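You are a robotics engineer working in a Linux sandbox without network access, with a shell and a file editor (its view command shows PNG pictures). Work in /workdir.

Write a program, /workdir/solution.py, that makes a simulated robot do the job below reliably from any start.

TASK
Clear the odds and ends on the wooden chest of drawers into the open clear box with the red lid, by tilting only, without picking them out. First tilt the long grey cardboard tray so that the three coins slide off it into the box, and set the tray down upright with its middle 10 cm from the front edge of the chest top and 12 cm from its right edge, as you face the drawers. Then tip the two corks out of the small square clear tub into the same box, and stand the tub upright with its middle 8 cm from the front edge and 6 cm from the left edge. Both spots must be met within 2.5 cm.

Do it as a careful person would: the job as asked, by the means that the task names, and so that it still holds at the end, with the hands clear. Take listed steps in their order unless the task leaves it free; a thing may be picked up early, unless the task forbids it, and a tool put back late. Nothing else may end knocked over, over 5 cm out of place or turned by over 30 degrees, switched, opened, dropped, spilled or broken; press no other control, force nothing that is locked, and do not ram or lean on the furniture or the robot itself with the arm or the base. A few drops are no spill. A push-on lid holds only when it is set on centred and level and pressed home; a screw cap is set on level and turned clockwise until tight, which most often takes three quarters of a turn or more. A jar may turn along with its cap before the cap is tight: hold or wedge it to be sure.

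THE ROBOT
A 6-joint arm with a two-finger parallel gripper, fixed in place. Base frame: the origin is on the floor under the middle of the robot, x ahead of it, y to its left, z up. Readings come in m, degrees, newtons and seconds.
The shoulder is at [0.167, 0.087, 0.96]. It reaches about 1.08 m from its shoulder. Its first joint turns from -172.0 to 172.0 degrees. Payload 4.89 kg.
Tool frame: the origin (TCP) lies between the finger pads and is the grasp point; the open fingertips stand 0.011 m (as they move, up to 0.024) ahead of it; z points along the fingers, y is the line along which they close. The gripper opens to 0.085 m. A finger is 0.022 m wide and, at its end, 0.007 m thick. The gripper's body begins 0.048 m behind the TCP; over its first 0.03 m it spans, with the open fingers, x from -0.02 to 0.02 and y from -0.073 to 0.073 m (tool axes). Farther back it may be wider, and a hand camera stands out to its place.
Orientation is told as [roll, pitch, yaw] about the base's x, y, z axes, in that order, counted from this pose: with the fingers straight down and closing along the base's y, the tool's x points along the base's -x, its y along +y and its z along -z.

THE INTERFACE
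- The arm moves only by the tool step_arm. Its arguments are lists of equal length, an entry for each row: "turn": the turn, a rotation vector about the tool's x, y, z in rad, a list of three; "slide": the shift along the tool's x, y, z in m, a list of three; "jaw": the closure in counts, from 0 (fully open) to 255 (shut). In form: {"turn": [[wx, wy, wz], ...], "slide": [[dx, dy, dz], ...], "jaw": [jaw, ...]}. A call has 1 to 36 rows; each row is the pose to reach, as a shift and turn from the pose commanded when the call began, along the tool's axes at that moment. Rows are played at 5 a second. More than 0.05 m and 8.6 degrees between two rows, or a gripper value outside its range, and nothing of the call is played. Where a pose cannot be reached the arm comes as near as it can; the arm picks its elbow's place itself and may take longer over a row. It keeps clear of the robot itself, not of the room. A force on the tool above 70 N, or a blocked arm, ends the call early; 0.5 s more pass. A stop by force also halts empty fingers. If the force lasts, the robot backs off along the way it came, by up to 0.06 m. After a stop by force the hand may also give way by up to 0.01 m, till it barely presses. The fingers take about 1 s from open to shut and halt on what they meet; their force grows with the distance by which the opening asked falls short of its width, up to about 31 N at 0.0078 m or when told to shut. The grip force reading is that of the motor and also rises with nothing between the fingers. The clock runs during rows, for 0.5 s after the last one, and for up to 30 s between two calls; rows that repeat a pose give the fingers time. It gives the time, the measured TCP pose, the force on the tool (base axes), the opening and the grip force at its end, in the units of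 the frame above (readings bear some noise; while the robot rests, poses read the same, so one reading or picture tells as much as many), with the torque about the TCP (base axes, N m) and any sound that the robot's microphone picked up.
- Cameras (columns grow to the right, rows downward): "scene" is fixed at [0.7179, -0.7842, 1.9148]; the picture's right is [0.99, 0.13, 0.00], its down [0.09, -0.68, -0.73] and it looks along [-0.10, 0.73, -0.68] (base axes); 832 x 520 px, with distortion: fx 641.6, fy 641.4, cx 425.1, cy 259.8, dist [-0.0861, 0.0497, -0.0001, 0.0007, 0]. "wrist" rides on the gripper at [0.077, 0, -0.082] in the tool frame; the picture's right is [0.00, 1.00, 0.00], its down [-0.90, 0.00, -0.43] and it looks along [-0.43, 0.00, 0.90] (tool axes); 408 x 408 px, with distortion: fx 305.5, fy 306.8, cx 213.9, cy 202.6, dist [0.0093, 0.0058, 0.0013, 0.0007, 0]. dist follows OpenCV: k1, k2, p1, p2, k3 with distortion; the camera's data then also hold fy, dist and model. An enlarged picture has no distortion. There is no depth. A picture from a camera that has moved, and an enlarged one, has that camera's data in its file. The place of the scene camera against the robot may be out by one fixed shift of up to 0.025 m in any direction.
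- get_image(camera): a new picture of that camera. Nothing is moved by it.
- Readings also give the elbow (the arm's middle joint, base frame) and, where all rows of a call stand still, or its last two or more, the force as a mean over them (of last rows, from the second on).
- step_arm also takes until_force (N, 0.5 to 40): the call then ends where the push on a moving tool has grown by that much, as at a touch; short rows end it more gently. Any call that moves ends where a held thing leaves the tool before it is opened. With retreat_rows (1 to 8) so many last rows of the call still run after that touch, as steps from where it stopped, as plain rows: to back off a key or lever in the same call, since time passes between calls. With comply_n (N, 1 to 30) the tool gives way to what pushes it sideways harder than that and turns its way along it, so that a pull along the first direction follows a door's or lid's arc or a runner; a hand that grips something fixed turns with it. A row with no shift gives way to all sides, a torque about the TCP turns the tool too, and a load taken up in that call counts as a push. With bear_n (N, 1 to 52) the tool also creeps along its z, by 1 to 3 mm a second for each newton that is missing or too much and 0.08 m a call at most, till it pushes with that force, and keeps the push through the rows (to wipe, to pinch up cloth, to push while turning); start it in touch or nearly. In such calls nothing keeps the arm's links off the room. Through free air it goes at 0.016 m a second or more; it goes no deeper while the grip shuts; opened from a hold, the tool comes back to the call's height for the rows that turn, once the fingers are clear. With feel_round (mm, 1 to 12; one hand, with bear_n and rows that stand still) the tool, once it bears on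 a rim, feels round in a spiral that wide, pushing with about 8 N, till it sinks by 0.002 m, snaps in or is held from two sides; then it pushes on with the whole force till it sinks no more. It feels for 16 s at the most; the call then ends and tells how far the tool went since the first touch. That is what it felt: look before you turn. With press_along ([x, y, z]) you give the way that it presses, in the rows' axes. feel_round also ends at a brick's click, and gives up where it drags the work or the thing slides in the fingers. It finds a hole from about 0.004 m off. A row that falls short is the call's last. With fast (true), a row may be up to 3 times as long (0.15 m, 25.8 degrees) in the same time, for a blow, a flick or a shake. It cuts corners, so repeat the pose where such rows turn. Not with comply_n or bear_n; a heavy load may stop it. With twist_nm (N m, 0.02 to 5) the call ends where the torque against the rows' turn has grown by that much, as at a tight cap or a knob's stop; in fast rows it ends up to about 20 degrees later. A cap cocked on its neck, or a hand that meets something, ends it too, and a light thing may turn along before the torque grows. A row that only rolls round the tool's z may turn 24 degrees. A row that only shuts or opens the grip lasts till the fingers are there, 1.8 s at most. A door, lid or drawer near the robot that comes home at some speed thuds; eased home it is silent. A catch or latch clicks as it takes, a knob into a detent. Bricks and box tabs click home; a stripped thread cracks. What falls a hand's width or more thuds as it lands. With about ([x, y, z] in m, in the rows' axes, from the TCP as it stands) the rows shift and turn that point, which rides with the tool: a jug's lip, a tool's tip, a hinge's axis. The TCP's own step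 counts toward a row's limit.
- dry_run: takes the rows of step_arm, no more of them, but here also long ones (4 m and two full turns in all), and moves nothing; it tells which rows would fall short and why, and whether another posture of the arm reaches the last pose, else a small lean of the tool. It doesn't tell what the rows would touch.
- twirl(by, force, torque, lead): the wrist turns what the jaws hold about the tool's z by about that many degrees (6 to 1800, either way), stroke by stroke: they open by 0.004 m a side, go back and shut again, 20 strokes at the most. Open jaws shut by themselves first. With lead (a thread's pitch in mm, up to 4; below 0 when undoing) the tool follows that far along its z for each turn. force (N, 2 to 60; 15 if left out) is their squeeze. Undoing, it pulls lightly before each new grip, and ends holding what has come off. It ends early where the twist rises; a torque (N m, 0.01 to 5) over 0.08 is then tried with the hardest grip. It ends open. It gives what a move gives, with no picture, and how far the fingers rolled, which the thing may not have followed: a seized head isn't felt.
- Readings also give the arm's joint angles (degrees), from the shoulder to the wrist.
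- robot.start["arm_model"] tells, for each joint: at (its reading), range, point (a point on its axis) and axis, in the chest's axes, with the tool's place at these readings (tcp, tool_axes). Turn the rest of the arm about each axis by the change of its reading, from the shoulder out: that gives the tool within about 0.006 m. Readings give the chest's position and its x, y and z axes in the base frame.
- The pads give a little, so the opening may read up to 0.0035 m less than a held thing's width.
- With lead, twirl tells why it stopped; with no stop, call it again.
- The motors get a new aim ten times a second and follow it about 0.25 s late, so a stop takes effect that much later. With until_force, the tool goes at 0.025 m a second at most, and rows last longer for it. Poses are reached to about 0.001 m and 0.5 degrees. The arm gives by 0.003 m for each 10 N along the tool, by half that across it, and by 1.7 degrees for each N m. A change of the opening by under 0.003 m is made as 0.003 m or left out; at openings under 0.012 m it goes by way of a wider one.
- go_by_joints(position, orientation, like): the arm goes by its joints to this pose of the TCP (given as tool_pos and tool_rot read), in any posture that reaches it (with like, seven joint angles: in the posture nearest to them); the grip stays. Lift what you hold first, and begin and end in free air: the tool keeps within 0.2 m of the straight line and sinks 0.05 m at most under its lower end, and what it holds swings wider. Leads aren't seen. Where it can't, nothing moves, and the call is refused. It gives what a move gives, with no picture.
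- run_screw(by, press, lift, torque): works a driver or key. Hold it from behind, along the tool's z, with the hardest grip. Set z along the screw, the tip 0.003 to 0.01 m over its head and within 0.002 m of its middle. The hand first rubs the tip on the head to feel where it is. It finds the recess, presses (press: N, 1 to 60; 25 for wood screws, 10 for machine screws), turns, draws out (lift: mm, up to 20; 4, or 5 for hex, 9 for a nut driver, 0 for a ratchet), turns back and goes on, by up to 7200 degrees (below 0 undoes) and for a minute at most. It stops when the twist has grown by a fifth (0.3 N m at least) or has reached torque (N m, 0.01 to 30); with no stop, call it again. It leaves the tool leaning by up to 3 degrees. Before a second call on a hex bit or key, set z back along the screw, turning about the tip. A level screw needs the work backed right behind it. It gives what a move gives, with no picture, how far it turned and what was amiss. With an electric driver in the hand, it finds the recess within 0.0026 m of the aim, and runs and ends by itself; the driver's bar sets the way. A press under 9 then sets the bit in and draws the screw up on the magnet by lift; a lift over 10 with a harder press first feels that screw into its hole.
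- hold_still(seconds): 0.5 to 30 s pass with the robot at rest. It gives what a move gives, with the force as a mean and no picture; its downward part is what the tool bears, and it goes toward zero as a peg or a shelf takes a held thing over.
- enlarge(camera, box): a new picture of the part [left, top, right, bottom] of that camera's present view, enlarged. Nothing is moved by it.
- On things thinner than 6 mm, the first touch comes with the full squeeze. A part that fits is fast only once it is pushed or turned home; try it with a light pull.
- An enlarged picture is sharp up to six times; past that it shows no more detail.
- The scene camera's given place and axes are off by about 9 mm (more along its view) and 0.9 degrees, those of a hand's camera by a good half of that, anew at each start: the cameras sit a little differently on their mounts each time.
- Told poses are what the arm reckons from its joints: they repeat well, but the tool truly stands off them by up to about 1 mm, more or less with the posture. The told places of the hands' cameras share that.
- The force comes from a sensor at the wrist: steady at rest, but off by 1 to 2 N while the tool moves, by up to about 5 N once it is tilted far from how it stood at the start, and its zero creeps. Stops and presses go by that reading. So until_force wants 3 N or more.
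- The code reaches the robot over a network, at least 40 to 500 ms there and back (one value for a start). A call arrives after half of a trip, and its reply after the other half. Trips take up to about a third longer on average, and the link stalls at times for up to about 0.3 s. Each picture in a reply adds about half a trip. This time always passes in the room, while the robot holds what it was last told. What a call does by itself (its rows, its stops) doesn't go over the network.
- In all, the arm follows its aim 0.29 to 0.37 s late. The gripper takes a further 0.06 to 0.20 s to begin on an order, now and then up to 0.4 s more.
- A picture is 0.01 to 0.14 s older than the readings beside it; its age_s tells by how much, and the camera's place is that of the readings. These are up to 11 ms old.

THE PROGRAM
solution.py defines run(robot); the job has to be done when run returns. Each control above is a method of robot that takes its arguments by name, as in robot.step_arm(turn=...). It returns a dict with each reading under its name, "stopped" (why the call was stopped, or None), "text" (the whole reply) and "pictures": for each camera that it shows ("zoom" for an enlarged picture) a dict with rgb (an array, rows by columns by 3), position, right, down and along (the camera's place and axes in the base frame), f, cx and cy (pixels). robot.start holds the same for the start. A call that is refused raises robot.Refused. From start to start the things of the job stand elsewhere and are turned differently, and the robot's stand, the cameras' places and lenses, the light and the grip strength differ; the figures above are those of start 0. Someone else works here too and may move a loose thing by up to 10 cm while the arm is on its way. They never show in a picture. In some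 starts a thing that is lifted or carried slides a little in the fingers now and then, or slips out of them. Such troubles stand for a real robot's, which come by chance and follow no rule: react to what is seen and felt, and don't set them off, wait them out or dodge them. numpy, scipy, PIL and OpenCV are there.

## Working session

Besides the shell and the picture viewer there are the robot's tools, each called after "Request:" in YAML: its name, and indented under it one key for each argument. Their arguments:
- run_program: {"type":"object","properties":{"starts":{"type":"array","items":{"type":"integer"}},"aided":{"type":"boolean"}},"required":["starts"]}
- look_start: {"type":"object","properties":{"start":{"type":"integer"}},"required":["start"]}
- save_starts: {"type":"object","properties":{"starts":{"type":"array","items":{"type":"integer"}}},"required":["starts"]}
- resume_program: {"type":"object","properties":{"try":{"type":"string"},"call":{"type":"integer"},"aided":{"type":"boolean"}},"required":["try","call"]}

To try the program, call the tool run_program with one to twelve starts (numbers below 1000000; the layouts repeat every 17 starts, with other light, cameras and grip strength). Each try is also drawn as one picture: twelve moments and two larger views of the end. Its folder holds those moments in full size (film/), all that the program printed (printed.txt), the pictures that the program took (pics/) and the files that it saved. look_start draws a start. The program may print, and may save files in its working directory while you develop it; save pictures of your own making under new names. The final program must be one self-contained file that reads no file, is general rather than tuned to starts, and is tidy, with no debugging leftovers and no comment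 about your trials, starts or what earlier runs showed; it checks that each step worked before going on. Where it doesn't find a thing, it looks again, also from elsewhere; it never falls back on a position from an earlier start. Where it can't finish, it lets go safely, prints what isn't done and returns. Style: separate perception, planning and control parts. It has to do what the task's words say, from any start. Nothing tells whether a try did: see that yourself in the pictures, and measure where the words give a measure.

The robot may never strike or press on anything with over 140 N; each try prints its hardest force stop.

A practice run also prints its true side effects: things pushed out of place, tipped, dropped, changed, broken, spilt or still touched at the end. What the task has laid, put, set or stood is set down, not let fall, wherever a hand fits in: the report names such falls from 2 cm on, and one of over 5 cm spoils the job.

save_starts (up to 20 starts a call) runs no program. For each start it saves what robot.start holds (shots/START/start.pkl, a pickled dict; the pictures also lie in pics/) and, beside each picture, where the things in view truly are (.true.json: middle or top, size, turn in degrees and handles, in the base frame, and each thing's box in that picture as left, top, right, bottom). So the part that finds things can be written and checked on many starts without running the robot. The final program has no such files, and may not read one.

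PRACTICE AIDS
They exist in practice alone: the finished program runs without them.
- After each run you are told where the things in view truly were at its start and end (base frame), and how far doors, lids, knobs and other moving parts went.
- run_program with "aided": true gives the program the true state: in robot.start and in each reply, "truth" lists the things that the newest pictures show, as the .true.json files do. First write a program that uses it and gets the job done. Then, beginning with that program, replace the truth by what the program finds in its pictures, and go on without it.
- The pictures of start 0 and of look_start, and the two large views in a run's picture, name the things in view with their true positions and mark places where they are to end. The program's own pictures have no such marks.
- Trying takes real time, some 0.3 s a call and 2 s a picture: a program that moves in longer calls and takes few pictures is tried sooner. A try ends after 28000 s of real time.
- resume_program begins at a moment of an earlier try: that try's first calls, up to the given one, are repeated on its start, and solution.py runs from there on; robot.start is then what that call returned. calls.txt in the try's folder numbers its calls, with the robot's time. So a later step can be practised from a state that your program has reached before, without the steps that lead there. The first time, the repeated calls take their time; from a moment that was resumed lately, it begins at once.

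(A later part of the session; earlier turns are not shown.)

```bash
cd /workdir/dev; cat build.sh; wc -l p*.py debug.py; cat p0_base.py p1_see.py
```

```text
#!/bin/bash
cd /workdir/dev
if [ "$1" = final ]; then cat p0_base.py p1_see.py p2_plan.py p3_control.py > ../solution.py; else cat p0_base.py p1_see.py p2_plan.py p3_control.py debug.py > ../solution.py; fi
python -m py_compile ../solution.py && wc -l ../solution.py
  132 p0_base.py
  490 p1_see.py
  323 p2_plan.py
  354 p3_control.py
   49 debug.py
 1348 total
"""Empties a tray of coins and a tub of corks into an open box by tilting them,
and stands each on its spot on the chest of drawers.

Poses are 4x4 matrices in the robot's base frame; lengths are in metres and angles in radians.
"""
from copy import copy
from dataclasses import dataclass, field
from itertools import product

import cv2
import numpy as np
from scipy import ndimage
from scipy.spatial.transform import Rotation, Slerp

DEG = np.pi / 180


@dataclass(frozen=True)
class Kind:
    """A container to be emptied. Its frame: origin under its middle, x along its length, z up."""
    name: str
    load: str
    length: float
    width: float
    height: float
    filled_height: float
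    corner: float
    sides: int
    opaque: bool
    grip_opening: float
    leans: tuple
    from_front: float
    from_side: float
    side: str


TRAY = Kind("tray", "coins", length=0.171, width=0.0658, height=0.022, filled_height=0.022, corner=0.0125,
            sides=2, opaque=True, grip_opening=0.0604, leans=(45, 35, 55, 25),
            from_front=0.10, from_side=0.12, side="right")
TUB = Kind("tub", "corks", length=0.0605, width=0.0605, height=0.03, filled_height=0.044, corner=0.01,
           sides=4, opaque=False, grip_opening=0.052, leans=(55, 45, 35, 25),
           from_front=0.08, from_side=0.06, side="left")

KINDS = (TRAY, TUB)
WALL = 0.003
SQUEEZE=0.002

# The box's frame: origin under its middle, x towards the hinge of the lid, z up.
BOX_SIDE, BOX_HEIGHT, BOX_CORNER = 0.152, 0.08, 0.013
LID_HINGE, LID_NEAR, LID_LENGTH, LID_WIDTH, LID_OPEN = 0.075, 0.002, 0.152, 0.149, 115 * DEG

FULLY_OPEN, FINGER_HALF_WIDTH = 0.0852, 0.011
TIP_GRIPPING, PAD_GIVE = 0.019, 0.0032


class Failed(Exception):
    """A step that cannot be done."""


class Upset(Exception):
    """Something unforeseen, after which the step is begun again from a new look."""


def frame(position=(0, 0, 0), yaw=0.0, pitch=0.0, roll=0.0):
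    """The pose that rolls about x, pitches about y, yaws about z and then shifts; takes arrays too."""
    angles = np.stack(np.broadcast_arrays(roll, pitch, yaw), -1).astype(float)
    position = np.asarray(position, float)
    poses = np.zeros(np.broadcast_shapes(angles.shape[:-1], position.shape[:-1]) + (4, 4))
    turns = Rotation.from_euler("xyz", angles.reshape(-1, 3)).as_matrix()
    poses[..., :3, :3] = turns.reshape(angles.shape[:-1] + (3, 3))
    poses[..., :3, 3] = position
    poses[..., 3, 3] = 1
    return poses


def inverse(pose):
    return np.linalg.inv(pose)


def carry(pose, points):
    """The points (n, 3) of a pose's frame in the frame that the pose is told in."""
    return np.asarray(points, float) @ np.swapaxes(pose[..., :3, :3], -1, -2) + pose[..., None, :3, 3]


def heading(pose):
    return np.arctan2(pose[1, 0], pose[0, 0])


def wrap(angle, period=2 * np.pi):
    return (angle + period / 2) % period - period / 2


def shifted(pose, shift):
    moved = np.array(pose)
    moved[..., :3, 3] += shift
    return moved


def raised(pose, height):
    return shifted(pose, (0, 0, height))


def apart(pose, other, size):
    """How far a thing of this size moves, at most, between two poses."""
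    turn = Rotation.from_matrix(pose[:3, :3].T @ other[:3, :3]).magnitude()
    return np.linalg.norm(pose[:3, 3] - other[:3, 3]) + turn * size / 2


def lid_frame(box):
    """The lid's frame: origin mid-hinge, x along the lid towards its free edge."""
    return box @ frame((LID_HINGE, 0, BOX_HEIGHT), pitch=LID_OPEN - np.pi)


@dataclass
class World:
    """What is known of the room. The chest's frame: origin at the front right corner of its top,
    x towards the wall, y to the left."""
    chest: np.ndarray
    width: float
    depth: float
    box: np.ndarray = None
    things: dict = field(default_factory=dict)
    clutter: list = field(default_factory=list)

    @property
    def top(self):
        return self.chest[2, 3]

    def spot(self, kind):
        across = kind.from_side if kind.side == "right" else self.width - kind.from_side
        return carry(self.chest, [(kind.from_front, across, 0)])[0]


# ======================================================================================
# Perception: outlines of known shapes are matched to colour edges in the pictures
# ======================================================================================

CONTRAST = {"yellow": 0.2, "tint": 0.08, "red": 0.5, "light": 0.5, "dark": 0.3}


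class View:
    """A picture without distortion, its colour channels, and the pose of its camera."""

    def __init__(self, picture):
        self.focus = np.array([picture["f"], picture.get("fy", picture["f"])])
        self.centre = np.array([picture["cx"], picture["cy"]])
        self.camera = frame(picture["position"])
        axes = np.stack([picture["right"], picture["down"], picture["along"]], 1)
        self.camera[:3, :3] = Rotation.from_matrix(axes).as_matrix()
        rgb = np.asarray(picture["rgb"], np.float32)
        self.seen = np.pad(np.ones(np.subtract(rgb.shape[:2], 6), np.uint8), 3)
        if "dist" in picture:
            lens = np.array([[self.focus[0], 0, self.centre[0]], [0, self.focus[1], self.centre[1]], [0, 0, 1]])
            rgb, self.seen = (cv2.undistort(image, lens, np.asarray(picture["dist"], float))
                              for image in (rgb, self.seen))
        red, green, blue = np.moveaxis(cv2.GaussianBlur(rgb, (0, 0), 0.7) + 8, 2, 0)
        light = np.log((red + green + blue) / 3)
        yellow = np.log((red + green) / (2 * blue))
        self.channels = {"yellow": yellow, "tint": cv2.GaussianBlur(yellow, (0, 0), 1.0),
                         "red": np.log(red / green), "light": light, "dark": -light}

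    def moved(self, offset):
        """The same picture with its camera offset in its own frame."""
        other = copy(self)
        other.camera = self.camera @ offset
        return other

    def without(self, *solids):
        """The same picture with what lies behind these convex sets of points counted as unseen."""
        other = copy(self)
        other.seen = self.seen.copy()
        for points in solids:
            pixels = np.clip(self.project(points), -5000, 5000).astype(np.int32)
            cv2.fillConvexPoly(other.seen, cv2.convexHull(pixels), 0)
        return other

    def project(self, points):
        local = (points - self.camera[:3, 3]) @ self.camera[:3, :3]
        return local[..., :2] / np.maximum(local[..., 2:], 1e-3) * self.focus + self.centre

    def ray(self, pixel):
        return self.camera[:3, :3] @ np.append((pixel - self.centre) / self.focus, 1)

    def lowest(self, channel, radius):
        """A channel with each pixel replaced by the lowest value around it."""
        if (channel, radius) not in self.channels:
            disc = cv2.getStructuringElement(cv2.MORPH_ELLIPSE, (2 * radius + 1,) * 2)
            self.channels[channel, radius] = cv2.erode(self.channels[channel], disc)
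        return self.channels[channel, radius]

    def flat(self, pose, low, high, step):
        """Pixels of a grid on the pose's x-y plane; rows run along x."""
        grid = np.mgrid[low[0]:high[0]:step, low[1]:high[1]:step]
        points = np.stack([grid[0], grid[1], 0 * grid[0]], -1)
        return self.project(points @ pose[:3, :3].T + pose[:3, 3])


def read(image, pixels, order=0):
    """An image's values at pixels (..., 2); zero outside it."""
    return ndimage.map_coordinates(image, [pixels[..., 1], pixels[..., 0]], order=order)


@dataclass
class Edges:
    """Points on a model's edges. The channel rises across them in the direction `across`.
    A point with `facing` 1 or -1 is an outline only where `across` points to or from the camera."""
    channel: str
    points: np.ndarray
    along: np.ndarray
    across: np.ndarray
    facing: np.ndarray

    @staticmethod
    def lines(channel, *lines):
        """From lines given as (start, end, across, number of points)."""
        rows = [(start + share * np.subtract(end, start), np.subtract(end, start), across)
                for start, end, across, count in lines for share in (np.arange(count) + 0.5) / count]
        points, along, across = np.array(rows, float).transpose(1, 0, 2)
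        return Edges(channel, points, along, across, np.zeros(len(points)))

    @staticmethod
    def ring(channel, length, width, corner, z, spacing, inward=False):
        """From a rectangle with round corners."""
        inner, rows = np.array([length / 2 - corner, width / 2 - corner, 0]), []
        for quarter in range(4):
            out, on = np.rint(frame(yaw=quarter * np.pi / 2)[:3, :2].T)
            count = max(5, int(2 * abs(on @ inner) / spacing))
            rows += [(inner * (out + share * on), out) for share in np.linspace(-1, 1, count)]
            rows += [(inner * (out + on), np.cos(turn) * out + np.sin(turn) * on) for turn in (30 * DEG, 60 * DEG)]
        centres, outward = np.array(rows).transpose(1, 0, 2)
        return Edges(channel, centres + corner * outward + (0, 0, z), np.cross((0, 0, 1), outward),
                     -outward if inward else outward, np.zeros(len(rows)))

    @staticmethod
    def silhouette(channel, length, width, corner, height, taper, spacing):
        """The outline of an upright block as it is seen from above; its foot stands in by `taper`."""
        rim = Edges.ring(channel, length, width, corner, height, spacing)
        foot = rim.points - taper * rim.across - (0, 0, height)
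        return Edges(channel, np.vstack([foot, rim.points]), np.tile(rim.along, (2, 1)),
                     np.tile(rim.across - (0, 0, taper / height), (2, 1)), np.repeat([1, -1], len(foot)))

    def place(self, view, poses):
        """For the model at these poses: the points' pixels, their normals, and which are on the outline."""
        turn = np.swapaxes(poses[..., :3, :3], -1, -2)
        points, across = carry(poses, self.points), self.across @ turn
        pixels = view.project(points)
        along = view.project(points + 1e-3 * self.along @ turn) - pixels
        normals = along[..., ::-1] * (1, -1) / (np.linalg.norm(along, axis=-1, keepdims=True) + 1e-12)
        normals *= np.sign(np.sum((view.project(points + 1e-3 * across) - pixels) * normals, -1, keepdims=True))
        return pixels, normals, self.facing * np.sum(across * (view.camera[:3, 3] - points), -1) >= 0


def agreement(view, poses, model, tolerance):
    """For each pose, the share of the model's outline that has its edge within the tolerance."""
    distance = np.linalg.norm(poses[:, :3, 3].mean(0) - view.camera[:3, 3])
    radius = max(1, round(tolerance * view.focus[0] / max(distance, 0.1)))
    found = count = 0
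    for edges in model:
        pixels, normals, shown = edges.place(view, poses)
        beside = pixels + (2 * radius + 1.5) * normals
        image = view.lowest(edges.channel, radius)
        rise = np.clip((read(image, beside) - read(image, pixels)) / CONTRAST[edges.channel], -0.5, 1)
        found += np.sum(rise * shown * read(view.seen, pixels) * read(view.seen, beside), -1)
        count += shown.sum(-1)
    return found / count


def search(views, model, pose_for, low, high, steps, tolerance):
    """The parameters between low and high whose pose agrees best with the views: a grid,
    then finer grids round its best points."""
    steps = np.array(steps, float)
    grid = np.array(list(product(*(np.arange(a, b + step / 2, step) for a, b, step in zip(low, high, steps)))))
    around = np.array(list(product((-1, 0, 1), repeat=len(steps))))
    for _ in range(3):
        scores = np.concatenate([sum(agreement(view, pose_for(part), model, tolerance) for view in views)
                                 for part in np.array_split(grid, len(grid) // 4000 + 1)])
        best = grid[np.argsort(-scores)[:40]]
        steps, tolerance = steps / 2, tolerance / 2
        grid = np.unique((best[:, None] + around * steps).reshape(-1, len(steps)).round(6), axis=0)
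    return best[0]


def nearest_edges(view, pose, edges, reach):
    """For each outline point: its pixel, its normal, the offset along that to the picture's edge,
    and that edge's strength (0 to 1; NaN where the point isn't seen)."""
    pixels, normals, shown = edges.place(view, pose)
    offsets = np.arange(-reach - 1, reach + 1.1, 0.5)
    line = pixels[:, None] + offsets[:, None] * normals[:, None]
    profile = read(view.channels[edges.channel], line, 1)
    slope, offsets = (profile[:, 2:] - profile[:, :-2]), offsets[1:-1]
    peak = np.argmax((slope * np.exp(-(offsets / reach) ** 2))[:, 1:-1], 1) + 1
    before, top, after = (slope[np.arange(len(peak)), peak + step] for step in (-1, 0, 1))
    offset = offsets[peak] + np.clip(0.25 * (after - before) / np.maximum(2 * top - before - after, 1e-6), -1, 1)
    strength = np.clip(top / (0.3 * CONTRAST[edges.channel]), 0, 1)
    return pixels, normals, offset, np.where(shown & read(view.seen, line).all(1), strength, np.nan)


def snap(scene_for, start, spread, reaches=(5, 4, 3, 2, 2)):
    """Refines parameters so that the outlines lie on the pictures' edges. scene_for(parameters) lists
    (view, pose, model); spread tells how far each parameter may be off."""
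    start, spread = np.array(start, float), np.array(spread, float)

    def parts(values):
        return [(view, pose, edges) for view, pose, model in scene_for(values) for edges in model]

    def pixels_for(values):
        return np.vstack([view.project(carry(pose, edges.points)) for view, pose, edges in parts(values)])

    change = np.zeros(len(start))
    for reach in reaches:
        values = start + change * spread
        pixels, normals, offsets, strengths = map(
            np.concatenate, zip(*(nearest_edges(*part, reach) for part in parts(values))))
        slopes = np.stack([np.sum((pixels_for(values + 0.01 * row) - pixels) * normals, 1) / 0.01
                           for row in np.diag(spread)], 1)
        step = np.zeros(len(start))
        for _ in range(5):
            weights = np.nan_to_num(strengths) ** 2 / (1 + ((offsets - slopes @ step) / (0.3 * reach)) ** 2) ** 2
            step = np.linalg.solve(slopes.T * weights @ slopes + np.eye(len(start)),
                                   slopes.T * weights @ offsets - change)
        change += step
    return start + change * spread


def support(view, pose, model):
    """(share of the outline that is in sight, share of that which lies on an edge)."""
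    offsets, strengths = (np.concatenate(column) for column in
                          list(zip(*(nearest_edges(view, pose, edges, 2.5) for edges in model)))[2:])
    in_sight = np.isfinite(strengths)
< truncated lines 341-354 >
...hem, in the tool frame."""
    lines = []
    for y in (-FULLY_OPEN / 2, FULLY_OPEN / 2):
        lines += [((-0.0097, y, 0.004), (-0.0097, y, -0.024), (-1, 0, 0), 14),
                  ((-0.005, y, 0.0086), (0.007, y, 0.0086), (0, 0, 1), 12),
                  ((0.0135, y, -0.001), (0.0135, y, -0.028), (1, 0, 0), 14)]
    return [Edges.lines("light", *lines)]


def finger_solids(tool, opening):
    """Blocks that hold all of the hand that its camera sees."""
    half = opening / 2
    tip = np.interp(opening, (0, 0.06, FULLY_OPEN), (0.024, 0.019, 0.01))
    blocks = [corners((-0.011, half - 0.001, -0.03), (0.012, half + 0.009, tip)),
              corners((-0.014, half, -0.06), (0.008, half + 0.019, tip - 0.012)),
              corners((-0.02, half - 0.006, -0.06), (0.02, 0.075, tip - 0.037))]
    return [carry(tool, block * (1, side, 1)) for block in blocks for side in (-1, 1)]


def container_model(kind, close, squeeze=0.0):
    """A container's outline; from close by, also the inner edge of its rim and a clear one's floor."""
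    length, width = kind.length, kind.width - squeeze

    def ring(channel, inset, z, inward):
        return Edges.ring(channel, length - 2 * inset, width - 2 * inset, kind.corner - inset, z, 0.008, inward)

    model = [Edges.silhouette("yellow", length, width, kind.corner, kind.height, 0.002, 0.008)]
    if close and kind.opaque:
        model.append(ring("dark", WALL, kind.height, True))
    elif close:
        model += [ring("tint", WALL, kind.height, True), ring("tint", WALL + 0.001, 0.008, False)]
    return model


def held_model(kind):
    """The same against any background, with the rim also as a bright edge."""
    squeeze = SQUEEZE if kind.opaque else 0.0
    model = container_model(kind, True, squeeze)
    model[0].channel = "tint"
    return model + [Edges.ring("dark", kind.length, kind.width - squeeze, kind.corner, kind.height, 0.008)]


def container_solid(kind, pose, margin=0.0):
    half = np.array([kind.length, kind.width]) / 2 + margin
    return carry(pose, corners((*-half, 0), (*half, kind.filled_height + margin)))


def lid_model():
    """The outline of the open lid's inner face in the box's frame, without its tab."""
    half, near, far = LID_WIDTH / 2, LID_NEAR, LID_LENGTH
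    lines = [((near, -half + 0.01, 0), (near, half - 0.01, 0), (1, 0, 0), 12)]
    for side in (-1, 1):
        lines += [((near + 0.01, side * half, 0), (far - 0.01, side * half, 0), (0, -side, 0), 12),
                  ((far, side * 0.032, 0), (far, side * (half - 0.005), 0), (-1, 0, 0), 6)]
    edges, lid = Edges.lines("red", *lines), lid_frame(np.eye(4))
    return [Edges("red", carry(lid, edges.points), edges.along @ lid[:3, :3].T,
                  edges.across @ lid[:3, :3].T, edges.facing)]


def box_model():
    """The lid's outline and both edges of the box's rim."""
    return lid_model() + [Edges.ring("tint", BOX_SIDE - 2 * inset, BOX_SIDE - 2 * inset, BOX_CORNER - inset,
                                     BOX_HEIGHT, 0.012, inward=inset > 0) for inset in (0, WALL)]


def box_solids(box, margin=0.0):
    half = BOX_SIDE / 2 + margin
    return [carry(box, corners((-half, -half, 0), (half, half, BOX_HEIGHT))),
            carry(lid_frame(box), corners((0, -half, -0.004), (LID_LENGTH + 0.012 + margin, half, 0.004)))]


def chest_model(depth, width):
    """The front, left, back and right edge of the top."""
    ends = np.array([(0, 0, 0), (0, width, 0), (depth, width, 0), (depth, 0, 0)])
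    return [Edges.lines("yellow", (start, end, np.cross(end - start, (0, 0, 1)) / np.linalg.norm(end - start), 40))
            for start, end in zip(ends, np.roll(ends, -1, 0))]


def calibrate_on_fingers(view, tool):
    """The camera's offset from its told pose, as far as the open fingers in its picture tell it."""
    model = finger_model()
    shift = search([view], model, lambda shifts: shifted(np.tile(tool, (len(shifts), 1, 1)), -shifts @ view.camera[:3, :3].T),
                   (-0.014, -0.014, -0.02), (0.014, 0.014, 0.02), (0.002, 0.002, 0.004), 0.0016)
    return snap(lambda values: [(view.moved(offset_frame(values)), tool, model)],
                (*shift, 0, 0, 0), (0.002, 0.002, 0.004) + (0.5 * DEG,) * 3)


def find_lid(view):
    """The box's pose from its red lid alone, at any height, or None."""
    bright_red = (view.channels["red"] > 0.85) & (view.channels["light"] > np.median(view.channels["light"]) - 1.1)
    labels, count = ndimage.label(ndimage.binary_opening(bright_red & (view.seen > 0), iterations=2))
    areas = ndimage.sum(bright_red, labels, np.arange(1, count + 1))
    model, found = lid_model(), []
    middle = carry(lid_frame(np.eye(4)), [(LID_LENGTH / 2, 0, 0)])[0]
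    for index in np.argsort(-areas)[:3]:
        if areas[index] < 300:
            break
        pixels = np.argwhere(labels == index + 1)[:, ::-1]
        size = max(cv2.minAreaRect(pixels.astype(np.float32))[1])
        distance = 1.1 * view.focus[0] * LID_LENGTH / size
        ray = view.ray(pixels.mean(0))

        def pose_for(values):
            places = view.camera[:3, 3] + values[..., 2:3] * ray + values[..., :2] @ view.camera[:3, :2].T
            return frame(places, values[..., 3]) @ frame(-middle)

        rough = search([view], model, pose_for, (-0.03, -0.03, 0.7 * distance, 0), (0.03, 0.03, 1.3 * distance, 350 * DEG),
                       (0.015, 0.015, 0.1 * distance, 10 * DEG), 0.012)
        box = pose_for(snap(lambda values: [(view, pose_for(values), model)], rough, (0.01, 0.01, 0.05, 0.1)))
        in_sight, on_edge = support(view, box, model)
        if in_sight > 0.55 and on_edge > 0.6:
            found.append((in_sight * on_edge, box))
    return max(found, key=lambda option: option[0])[1] if found else None


def rough_chest(views, box, robot_base):
    """(x, y, heading, depth, width) of the wooden top that the box stands on: the four lines round
    the box across which the pictures lose most yellow."""
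    step, cells = 0.005, 120
    away = box[:2, 3] - robot_base[:2]
    options = []
    for yaw in np.arctan2(away[1], away[0]) + np.arange(-45, 45, 1.5) * DEG:
        plane, rises = frame(box[:3, 3], yaw), np.zeros((2, 2 * cells))
        for view in views:
            pixels = view.flat(plane, (-cells * step,) * 2, ((cells - 0.5) * step,) * 2, step)
            yellow = np.where(read(view.seen, pixels), read(view.channels["yellow"], pixels), np.nan)
            for axis, image in enumerate((yellow, yellow.T)):
                rises[axis, 1:-1] += np.nansum(np.clip((image[2:] - image[:-2]) / CONTRAST["yellow"], -1, 1), 1)
        low, high = rises[:, :cells].argmax(1) - cells, rises[:, cells:].argmin(1)
        corner = carry(plane, [(*low * step, 0)])[0]
        options.append((rises[:, :cells].max(1).sum() - rises[:, cells:].min(1).sum(),
                        (corner[0], corner[1], yaw, *(high - low) * step)))
    return max(options)[1]


def measure_chest(views, tools, robot_base):
    """Fits the chest's top, the box and the camera's offset to views from above, which are given with
    the camera as told. Returns (World, offset), or None if the lid or the top's edges aren't found."""
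    if not views:
        return None
    offset = np.median([calibrate_on_fingers(view, tool) for view, tool in zip(views, tools)], axis=0)
    boxes = (find_lid(view.moved(offset_frame(offset))) for view in views[::-1])
    box = next((box for box in boxes if box is not None), None)
    if box is None:
        return None
    clear = [view.moved(offset_frame(offset)).without(*finger_solids(tool, FULLY_OPEN), *box_solids(box, 0.004))
             for view, tool in zip(views, tools)]
    rough = rough_chest(clear, box, robot_base)
    fingers, lid, undo = finger_model(), lid_model(), inverse(offset_frame(offset))

    def scene_for(values):
        moved, (top, x, y, yaw, depth, width), (box_x, box_y, box_yaw) = offset_frame(values), values[6:12], values[12:]
        scene = [(view.moved(undo @ moved), frame((x, y, top), yaw), chest_model(depth, width)) for view in clear]
        scene += [(view.moved(moved), tool, fingers) for view, tool in zip(views, tools)]
        return scene + [(view.moved(moved), frame((box_x, box_y, top), box_yaw), lid) for view in views]

    values = snap(scene_for, (*offset, box[2, 3], *rough, box[0, 3], box[1, 3], heading(box)),
                  (0.003,) * 3 + (0.6 * DEG,) * 3 + (0.02, 0.02, 0.02, 0.05, 0.02, 0.02, 0.01, 0.01, 0.05),
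                  (7, 5, 4, 3, 2, 2))
    on_edge = np.any([[nearest_edges(view, pose, edges, 2)[3] > 0.45 for edges in model]
                      for view, pose, model in scene_for(values)[:len(views)]], axis=0)
    if on_edge.mean(1)[[0, 1, 3]].min() < 0.35:
        return None
    top, x, y, yaw, depth, width, box_x, box_y, box_yaw = values[6:]
    return World(frame((x, y, top), yaw), width, depth, frame((box_x, box_y, top), box_yaw)), values[:6]


def standing(world, values):
    """Poses on the chest top for (x, y, heading) in the chest's frame."""
    values = np.asarray(values)
    return world.chest @ frame(values * (1, 1, 0), values[..., 2])


def on_chest(world, pose):
    local = inverse(world.chest) @ pose
    return np.array([local[0, 3], local[1, 3], heading(local)])


def locate(views, world, model, low, high, size, lift=1e-4):
    """The pose on the chest top, between low and high (x, y, heading), that fits a model best.
    `lift` is how far the top's height may be off."""
    rough = search(views, model, lambda values: standing(world, values), low, high, (0.012, 0.012, 0.03 / size), 0.009)

    def pose_for(values):
        return raised(standing(world, values[:3]), values[3])

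    return pose_for(snap(lambda values: [(view, pose_for(values), model) for view in views],
                         (*rough, 0), (0.01, 0.01, 0.1, lift)))


def matches(views, pose, model, least_in_sight):
    """Whether some view shows enough of the model's outline, lying on edges."""
    return any(in_sight > least_in_sight and on_edge > 0.6
               for in_sight, on_edge in (support(view, pose, model) for view in views))


def find_box(views, world):
    """The box anywhere near where it was, from its lid in views from high above; None if it isn't seen."""
    was, span = on_chest(world, world.box), np.array([0.132, 0.132, 0.8])
    box = locate(views, world, lid_model(), was - span, was + span, 2 * BOX_SIDE)
    return box if matches(views, box, lid_model(), 0.5) else None


def recheck_box(view, world):
    """The box's pose after a close view of a part of it: the known pose unless another fits better.
    None if the view speaks against the known pose and shows no other."""
    model, was = box_model(), on_chest(world, world.box)
    near, far = (locate([view], world, model, was - span, was + span, 2 * BOX_SIDE, 0.002)
                 for span in np.array([(0, 0, 0), (0.108, 0.108, 0.5)]))
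    (in_sight, on_edge), (far_in_sight, far_on_edge) = (support(view, pose, model) for pose in (near, far))
    if far_in_sight > 0.25 and far_on_edge > max(0.5, on_edge + 0.1) and apart(far, world.box, BOX_SIDE) > 0.008:
        return standing(world, on_chest(world, far))
    return None if in_sight > 0.25 and on_edge < 0.25 else world.box


def find_clutter(views, world):
    """Other things on the chest, dark and without the colour of wood, as (pose, size)."""
    step, height = 0.003, 0.035
    plane, dark = raised(world.chest, height / 2), False
    for view in views:
        view = view.without(*box_solids(world.box, 0.002))
        pixels = view.flat(plane, (0, 0), (world.depth, world.width), step)
        seen = read(view.seen, pixels) > 0
        light, yellow = (read(view.channels[name], pixels) for name in ("light", "yellow"))
        dark = dark | seen & (light < np.median(light[seen]) - 0.7) & (yellow < np.median(yellow[seen]) - 0.15)
    labels, count = ndimage.label(ndimage.binary_opening(ndimage.binary_closing(dark), iterations=4))
    clutter = []
    for label in range(1, count + 1):
        middle, size, turn = cv2.minAreaRect(np.argwhere(labels == label).astype(np.float32))
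        clutter.append((world.chest @ frame((*np.multiply(middle, step), 0), turn * DEG),
                        (*np.multiply(size, step), height)))
    return clutter


def find_container(views, world, kind, near=None, lift=1e-4):
    """A container that stands on the chest, anywhere or close to the pose `near`; None if it isn't seen."""
    hiding = box_solids(world.box, 0.002)
    hiding += [container_solid(other, pose, 0.002) for other, pose in world.things.items() if other is not kind]
    if near is None:
        hiding += [carry(pose, corners((-x / 2, -y / 2, 0), (x / 2, y / 2, z))) for pose, (x, y, z) in world.clutter]
        low, high = (0.01, 0.01, 0), (world.depth, world.width, 2 * np.pi / kind.sides)
    else:
        low, high = (on_chest(world, near) + sign * np.array([0.024, 0.024, 0.3]) for sign in (-1, 1))
    views, model = [view.without(*hiding) for view in views], container_model(kind, near is not None)
    pose = locate(views, world, model, low, high, kind.length, lift)
    return pose if matches(views, pose, model, 0.45) else None


def find_in_hand(view, tool, kind, was):
    """A held container's pose in the tool frame, where it may have slid and turned between the
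    pads since it `was` there. None if it isn't seen."""
    model = held_model(kind)

    def slid(values):
        return frame(values[..., :3] * (1, 0, 1), pitch=values[..., 1]) @ was

    def refined(rough):
        return offset_frame(snap(lambda values: [(view, tool @ offset_frame(values) @ rough, model)],
                                 np.zeros(6), (0.003, 0.001, 0.003, 1 * DEG, 3 * DEG, 1 * DEG))) @ rough

    best = search([view], model, lambda values: tool @ slid(values),
                  (-0.021, -0.54, -0.021), (0.021, 0.54, 0.021), (0.003, 0.06, 0.003), 0.002)
    poses = refined(was), refined(slid(best))
    on_edge = [support(view, tool @ pose, model)[1] for pose in poses]
    return poses[np.argmax(on_edge)] if max(on_edge) > 0.4 else None


def holds_load(view, kind, pose):
    """Whether a coin or a cork shows in a container: as a patch that is much yellower than its
    floor or, on an opaque floor, as the fine dark lines of a coin's rim and stamp."""
    step = 0.0005
    half = np.array([kind.length, kind.width]) / 2 - 2 * WALL
    pixels = view.flat(pose @ frame((0, 0, 0.005 if kind.opaque else kind.height)), -half, half, step)
    seen = read(view.seen, pixels) > 0
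    yellow, light = (read(view.channels[name], pixels, 1) for name in ("yellow", "light"))
    patch = ndimage.grey_erosion((yellow - np.percentile(yellow[seen], 15)) * seen, (17, 17)).max()
    if not kind.opaque:
        return patch > 0.4
    lines = cv2.morphologyEx(light, cv2.MORPH_BLACKHAT, np.ones((7, 7), np.uint8)) > 0.15
    return patch > 0.65 or np.sum(lines & ndimage.binary_erosion(seen, iterations=4)) * step ** 2 > 35e-6
```

```bash
cd /workdir/dev; sed -n 205,225p p1_see.py; cat p2_plan.py
```

```text
def offset_frame(values):
    return frame(values[:3], values[5], values[4], values[3])


def finger_model():
    """The edges of the fully open finger pads as the hand's camera sees them, in the tool frame."""
    lines = []
    for y in (-FULLY_OPEN / 2, FULLY_OPEN / 2):
        lines += [((-0.0097, y, 0.004), (-0.0097, y, -0.024), (-1, 0, 0), 14),
                  ((-0.005, y, 0.0086), (0.007, y, 0.0086), (0, 0, 1), 12),
                  ((0.0135, y, -0.001), (0.0135, y, -0.028), (1, 0, 0), 14)]
    return [Edges.lines("light", *lines)]


def finger_solids(tool, opening):
    """Blocks that hold all of the hand that its camera sees."""
    half = opening / 2
    tip = np.interp(opening, (0, 0.06, FULLY_OPEN), (0.024, 0.019, 0.01))
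    blocks = [corners((-0.011, half - 0.001, -0.03), (0.012, half + 0.009, tip)),
              corners((-0.014, half, -0.06), (0.008, half + 0.019, tip - 0.012)),

# ======================================================================================
# Planning
# ======================================================================================

TIP_GAP, GRIP_BACK = 0.003, 0.008
HOVER, CLEAR_OF_RIM = 0.07, 0.035
LEAST_REACH = 0.002
POUR_TILT = 135 * DEG
SAG, SAG_TURN = 0.006, 7 * DEG
WALL_UNIT_DEPTH, WALL_UNIT_ABOVE = 0.13, 0.42

# The hand as balls in the tool frame: x, y, z, radius.
FINGER_BALLS = np.array([(0, side * 0.044, z, 0.011) for side in (-1, 1) for z in (0.006, -0.008, -0.022)])
HAND_BALLS = np.array(
    [(0, side * 0.056, z, 0.018) for side in (-1, 1) for z in (-0.042, -0.06, -0.078)]
    + [(0, y, z, 0.02) for y in (-0.025, 0, 0.025) for z in (-0.068, -0.092)]
    + [(0, 0, z, 0.04) for z in (-0.12, -0.145, -0.17, -0.2)]
    + [(-0.043, y, z, 0.016) for y in (-0.008, 0.008) for z in (-0.093, -0.112)]
    + [(0.08, 0, -0.103, 0.022), (0.052, 0, -0.118, 0.012), (0, 0, -0.242, 0.05), (0, 0, -0.27, 0.048)])


def between(start, end, step=0.015, turn_step=5 * DEG, spin=0):
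    """Poses from start to end on a straight line. The tool's x swings round the vertical by the
    short way, plus `spin` whole turns, while its lean changes evenly."""
    def split(pose):
        yaw = np.arctan2(pose[0, 1], -pose[1, 1])
        return yaw, frame(yaw=-yaw)[:3, :3] @ pose[:3, :3]

    (yaw, first), (last_yaw, last) = split(start), split(end)
    swing = wrap(last_yaw - yaw) + 2 * np.pi * spin
    lean = Rotation.from_matrix(last @ first.T).as_rotvec()
    shift = end[:3, 3] - start[:3, 3]
    count = max(np.linalg.norm(shift) / step, np.hypot(swing, np.linalg.norm(lean)) / turn_step)
    share = np.linspace(0, 1, int(count) + 2)
    poses = frame(start[:3, 3] + share[:, None] * shift, yaw + share * swing)
    poses[:, :3, :3] = poses[:, :3, :3] @ Rotation.from_rotvec(share[:, None] * lean).as_matrix() @ first
    return poses


def through(*poses):
    return np.concatenate([between(a, b) for a, b in zip(poses, poses[1:])])


class Arm:
    """The arm's kinematics in its working posture: elbow up, wrist not flipped."""

    def __init__(self, start):
        model = start["arm_model"]
        points, axes = np.array(model["point"]), np.array(model["axis"])
        self.base = np.array(start["chest position"]) + points[0]
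        self.upper, self.fore = (np.linalg.norm(np.cross(points[j] - points[i], axes[1]))
                                 for i, j in ((1, 3), (3, 4)))
        self.offset = (points[5] - points[0]) @ axes[1]
        self.wrist = abs((points[6] - points[5]) @ axes[5])
        self.hand = (np.array(model["tcp"]) - points[5]) @ axes[6]
        self.roll_limit = model["range"][6][1] * DEG

    def solve(self, poses):
        """For tool poses: the reach to spare (below 0 where the posture won't do), the last joint's
        angle, and the balls of wrist and forearm."""
        along = poses[:, :3, 2]
        centre = poses[:, :3, 3] - self.hand * along
        flat = centre[:, :2] - self.base[:2]
        pan = np.arctan2(flat[:, 1], flat[:, 0]) - np.arcsin(
            np.minimum(self.offset / np.linalg.norm(flat, axis=1), 1))
        left = np.stack([-np.sin(pan), np.cos(pan), 0 * pan], 1)
        link = np.cross(along, left)
        bend = np.linalg.norm(link, axis=1)
        link /= np.maximum(bend, 1e-9)[:, None]
        corner = centre - self.wrist * link
        tip = corner - self.offset * left
        span = np.linalg.norm(tip - self.base, axis=1)
        roll = np.arctan2(np.sum(poses[:, :3, 1] * link, 1), -np.sum(poses[:, :3, 0] * link, 1))
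        usable = (bend > np.sin(20 * DEG)) & (abs(roll) < self.roll_limit - 4 * DEG)
        spare = np.where(usable, self.upper + self.fore - span, -1.0)
        line = (tip - self.base) / span[:, None]
        ahead = (span ** 2 + self.upper ** 2 - self.fore ** 2) / (2 * span)
        rise = np.sqrt(np.maximum(self.upper ** 2 - ahead ** 2, 0))
        elbow = self.base + ahead[:, None] * line + rise[:, None] * np.cross(line, left)
        balls = [(centre + corner) / 2, corner, corner - 0.03 * link, (corner + tip) / 2, tip]
        balls += [tip + share * (elbow - tip) for share in (0.15, 0.3, 0.5)]
        return spare, roll, np.stack(balls, 1)


class Obstacles:
    """The room as blocks, without the container `but`."""

    def __init__(self, world, but=None):
        blocks = []

        def add(pose, low, high):
            low, high = np.array(low, float), np.array(high, float)
            blocks.append((inverse(pose @ frame((low + high) / 2)), (high - low) / 2))

        add(world.chest, (-0.005, 0, -1), (world.depth, world.width, 0))
        add(world.chest, (world.depth, -1, -1), (world.depth + 1, 2, 2))
        add(world.chest, (world.depth - WALL_UNIT_DEPTH, 0.1, WALL_UNIT_ABOVE), (world.depth, world.width, 1))
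        add(world.chest, (world.depth - 0.06, 0.4 * world.width, 0), (world.depth, 0.75 * world.width, 1))
        if world.box is not None:
            half = BOX_SIDE / 2
            for quarter in range(4):
                add(world.box @ frame(yaw=quarter * np.pi / 2), (half - 0.004, -half, 0), (half, half, BOX_HEIGHT))
            add(lid_frame(world.box), (0, -half, -0.006), (LID_LENGTH + 0.012, half, 0.004))
        for kind, pose in world.things.items():
            if kind is not but:
                add(pose, (-kind.length / 2, -kind.width / 2, 0), (kind.length / 2, kind.width / 2, kind.filled_height))
        for pose, size in world.clutter:
            add(pose, (-size[0] / 2, -size[1] / 2, 0), (size[0] / 2, size[1] / 2, size[2]))
        self.frames = np.array([block[0] for block in blocks], np.float32)
        self.halves = np.array([block[1] for block in blocks], np.float32)

    def gap(self, centres, radii, with_chest=True):
        """The least gap to any block for each set of balls (poses, balls, 3)."""
        first = 0 if with_chest else 1
        frames, halves = self.frames[first:], self.halves[first:]
        local = centres.astype(np.float32) @ frames[:, :3, :3].reshape(-1, 3).T + frames[:, :3, 3].ravel()
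        beyond = np.maximum(abs(local) - halves.ravel(), 0).reshape(*centres.shape[:2], -1, 3)
        return (np.sqrt(np.einsum("pbki,pbki->pbk", beyond, beyond).min(2)) - radii).min(1)


@dataclass
class Hold:
    """A container in the fingers: its pose in the tool frame, with its x towards the pouring lip."""
    kind: Kind
    pose: np.ndarray

    @staticmethod
    def leaning(kind, lean):
        """The hold across the width, the hand leaning away from the lip with its camera uppermost."""
        height = TIP_GAP + TIP_GRIPPING * np.cos(lean) + FINGER_HALF_WIDTH * np.sin(lean)
        return Hold(kind, inverse(frame((-GRIP_BACK, 0, height), pitch=-lean, roll=np.pi)))

    def tool_for(self, container):
        return container @ inverse(self.pose)

    def balls(self):
        kind, radius = self.kind, self.kind.height / 2
        xs, ys = (np.linspace(radius - size / 2, size / 2 - radius, int(size / radius))
                  for size in (kind.length, kind.width))
        rim = [(x, y, radius) for x in xs for y in ys if x in xs[[0, -1]] or y in ys[[0, -1]]]
        return carry(self.pose, rim), 1.2 * radius


@dataclass
class Pour:
    """Tool poses from level to fully tilted, with the tilt at each."""
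    poses: np.ndarray
    tilts: np.ndarray
    cost: float


class Planner:
    """Finds grips, pours, set-downs and routes that are in reach and clear of the room."""

    def __init__(self, arm, world):
        self.arm, self.world = arm, world

    def gaps(self, poses, obstacles, hold=None, sagging=False):
        """Clearance of arm, hand and load at each pose. Fingers and load may come down on the chest.
        A sagging load is also taken as having slid down in the fingers, most at its ends."""
        gaps = [obstacles.gap(self.arm.solve(poses)[2], 0.052),
                obstacles.gap(carry(poses, HAND_BALLS[:, :3]), HAND_BALLS[:, 3]),
                obstacles.gap(carry(poses, FINGER_BALLS[:, :3]), FINGER_BALLS[:, 3], with_chest=False)]
        if hold:
            centres, radius = hold.balls()
            load = carry(poses, centres)
            gaps.append(obstacles.gap(load, radius, with_chest=False))
            if sagging:
                load[..., 2] -= SAG + SAG_TURN * np.linalg.norm(load[..., :2] - poses[:, None, :2, 3], axis=-1)
                gaps.append(obstacles.gap(load, radius, with_chest=False))
        return np.minimum.reduce(gaps)

    def spare_reach(self, poses):
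        spare, roll, _ = self.arm.solve(poses)
        return -1.0 if np.any(abs(np.diff(roll)) > np.pi) else spare.min()

    def strain(self, poses, obstacles, hold=None):
        """How tight a motion is in reach and clearance; infinite where it cannot be made."""
        spare = self.spare_reach(poses)
        if spare < LEAST_REACH:
            return np.inf
        gap = self.gaps(poses, obstacles, hold).min()
        if gap < 0.002:
            return np.inf
        return max(0.015 - spare, 0) / 0.015 + (max(0.018 - gap, 0) / 0.008) ** 2

    def descent(self, tool):
        """The way down to a tool pose: upright near the end, and from nearer the robot if reach is short."""
        inward = np.append(self.arm.base[:2] - tool[:2, 3], 0)
        for pull in (0, 0.015, 0.03, 0.045):
            hover = shifted(raised(tool, HOVER), pull * inward / np.linalg.norm(inward))
            if self.spare_reach(hover[None]) > 0.008:
                break
        return through(hover, raised(tool, CLEAR_OF_RIM), tool)

    def lookout(self, eye, target, mount, liked_heading):
        """A tool pose in easy reach that has the hand's camera at `eye` looking at `target`, with the
        top of its picture towards the liked heading if the arm allows. None if there is none."""
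        along = (target - eye) / np.linalg.norm(target - eye)
        for turn in sorted(np.arange(-180, 180, 5) * DEG, key=abs):
            right = np.cross(along, (np.cos(liked_heading + turn), np.sin(liked_heading + turn), 0.5))
            right /= np.linalg.norm(right)
            camera = frame(eye)
            camera[:3, :3] = np.stack([right, np.cross(along, right), along], 1)
            tool = camera @ inverse(mount)
            spare, roll, _ = self.arm.solve(tool[None])
            if spare[0] > 0.015 and abs(roll[0]) < self.arm.roll_limit - 7 * DEG:
                return tool
        return None

    def route(self, start, end, hold=None):
        """The shortest and lowest of some paths from start to end, straight or by way of points
        higher up and nearer to the robot. A load stays over the chest if it can. None if all are blocked."""
        obstacles = Obstacles(self.world, hold.kind if hold else None)
        ends = np.array([start, end])
        spare = min(0.004, self.arm.solve(ends)[0].min() - 0.002)
        room = min(0.018, self.gaps(ends, obstacles, hold, True).min() - 0.002)
        front, high = -self.world.chest[:3, 0], ends[:, 2, 3].max()

        def vias(pose):
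            heights = {pose[2, 3], *(high + up for up in (0, 0.02, 0.05, 0.1, 0.18))}
            return [shifted(raised(pose, height - pose[2, 3]), pull * front)
                    for height in heights for pull in (0, 0.03, 0.07, 0.12, 0.2)]

        options = []
        for leave, arrive in product(vias(start), vias(end)):
            places = np.array([start, leave, arrive, end])[:, :3, 3]
            cost = np.linalg.norm(np.diff(places, axis=0), axis=1).sum() + 0.5 * places[:, 2].sum()
            if hold and carry(inverse(self.world.chest), places)[1:3, 0].min() < 0.04:
                cost += 0.5
            options += [(cost + 0.3 * abs(spin), leave, arrive, spin) for spin in (0, -1, 1)]
        for _, leave, arrive, spin in sorted(options, key=lambda option: option[0]):
            path = np.concatenate([between(start, leave), between(leave, arrive, spin=spin), between(arrive, end)])
            if self.spare_reach(path) >= spare and self.gaps(path, obstacles, hold, True).min() >= room:
                return path
        return None

    def pour(self, hold, start):
        """The best way to tilt the held container over the box, with the lip as low as is safe.
        The container may swing round the vertical while the tilt is still small."""
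        kind, box = hold.kind, self.world.box
        obstacles = Obstacles(self.world, kind)
        tilts = np.arange(0, POUR_TILT + 0.01, 7.5 * DEG)
        swung = np.clip((tilts - 15 * DEG) / (70 * DEG), 0, 1)
        to_tool = frame((-kind.length / 2, 0, -kind.height)) @ inverse(hold.pose)
        heights = BOX_HEIGHT + np.arange(-0.025, 0.1, 0.01)
        floor = BOX_HEIGHT + np.interp(tilts, (30 * DEG, 85 * DEG), (kind.height + 0.015, -0.03))

        def poses_at(yaws, lip_heights):
            lips = box[:3, 3] + np.stack([-0.02 * np.cos(yaws), -0.02 * np.sin(yaws), lip_heights], 1)
            return frame(lips, yaws, tilts) @ to_tool

        firsts = heading(box) + np.arange(0, 360, 15) * DEG
        rolls = self.arm.solve(frame(box[:3, 3], firsts) @ to_tool)[1] - self.arm.solve(start[None])[1]
        options = sorted(((abs(roll) + abs(swing)) / (75 * DEG), first, swing)
                         for first, roll in zip(firsts, rolls) for swing in np.arange(-90, 91, 15) * DEG)
        best = None
        for cost, first, swing in options:
            if best and cost >= best.cost:
                break
            yaws = first + swing * swung
            if self.spare_reach(poses_at(yaws, floor)) < LEAST_REACH:
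                continue
            stack = np.concatenate([poses_at(yaws, np.full(len(tilts), height)) for height in heights])
            tight = (self.gaps(stack, obstacles, hold, True) < 0.018).reshape(len(heights), -1)
            if tight[-1].any():
                continue
            least = np.maximum(heights[0] + 0.01 * np.maximum.accumulate(tight[::-1]).sum(0), floor)
            lip_heights = np.max(least - 0.05 * abs(tilts[:, None] - tilts), 1)
            poses = poses_at(yaws, lip_heights)
            cost += self.strain(poses, obstacles, hold)
            cost += (lip_heights[tilts >= 90 * DEG].mean() - heights[0]) / 0.02
            if np.isfinite(cost) and (best is None or cost < best.cost):
                best = Pour(poses, tilts, cost)
        return best

    def set_down(self, hold, place, liked_heading):
        """(cost, tool pose) for standing the held container at a place, turned so that all is clear."""
        obstacles = Obstacles(self.world, hold.kind)
        best = (np.inf, None)
        square = heading(self.world.chest)
        for yaw in square + np.arange(0, 360, 15) * DEG:
            tool = hold.tool_for(frame(place, yaw))
            cost = (abs(wrap(yaw - liked_heading)) / (90 * DEG) + abs(wrap(yaw - square, np.pi / 2)) / (30 * DEG)
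                    + self.strain(self.descent(tool), obstacles, hold))
            if cost < best[0]:
                best = (cost, tool)
        return best

    def exposure(self, path):
        """The cost of carrying a load along a path: its length, and much more beyond the chest's edge."""
        if path is None:
            return np.inf
        places = carry(inverse(self.world.chest), path[:, :3, 3])
        return np.linalg.norm(np.diff(places, axis=0), axis=1) @ np.where(places[1:, 0] < 0.04, 20, 4)

    def grip(self, kind, pouring):
        """The best way to take a container that lets the rest be done: (hold, tool pose), or None."""
        obstacles = Obstacles(self.world, kind)
        best, least = None, np.inf
        for (rank, lean), side in product(enumerate(kind.leans), range(kind.sides)):
            container = self.world.things[kind] @ frame(yaw=2 * np.pi * side / kind.sides)
            hold = Hold.leaning(kind, lean * DEG)
            tool = hold.tool_for(container)
            way_down = self.descent(tool)
            cost = 0.5 * rank + self.strain(way_down, obstacles)
            if cost < least:
                cost += self.set_down(hold, self.world.spot(kind), heading(container))[0]
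            if cost < least and pouring:
                pour = self.pour(hold, tool)
                cost += pour.cost if pour else np.inf
                if cost < least:
                    cost += self.exposure(self.route(way_down[0], pour.poses[0], hold))
            if cost < least:
                best, least = (hold, tool), cost
        return best

    def way_back(self, pour, hold):
        """The pour backwards, a little higher if the arm allows, as the hold may have slid."""
        obstacles = Obstacles(self.world, hold.kind)
        options = [raised(pour.poses[::-1], height) for height in (0.02, 0.01, 0.03, 0, 0.045)]
        return min(options, key=lambda poses: self.strain(poses, obstacles, hold))
```

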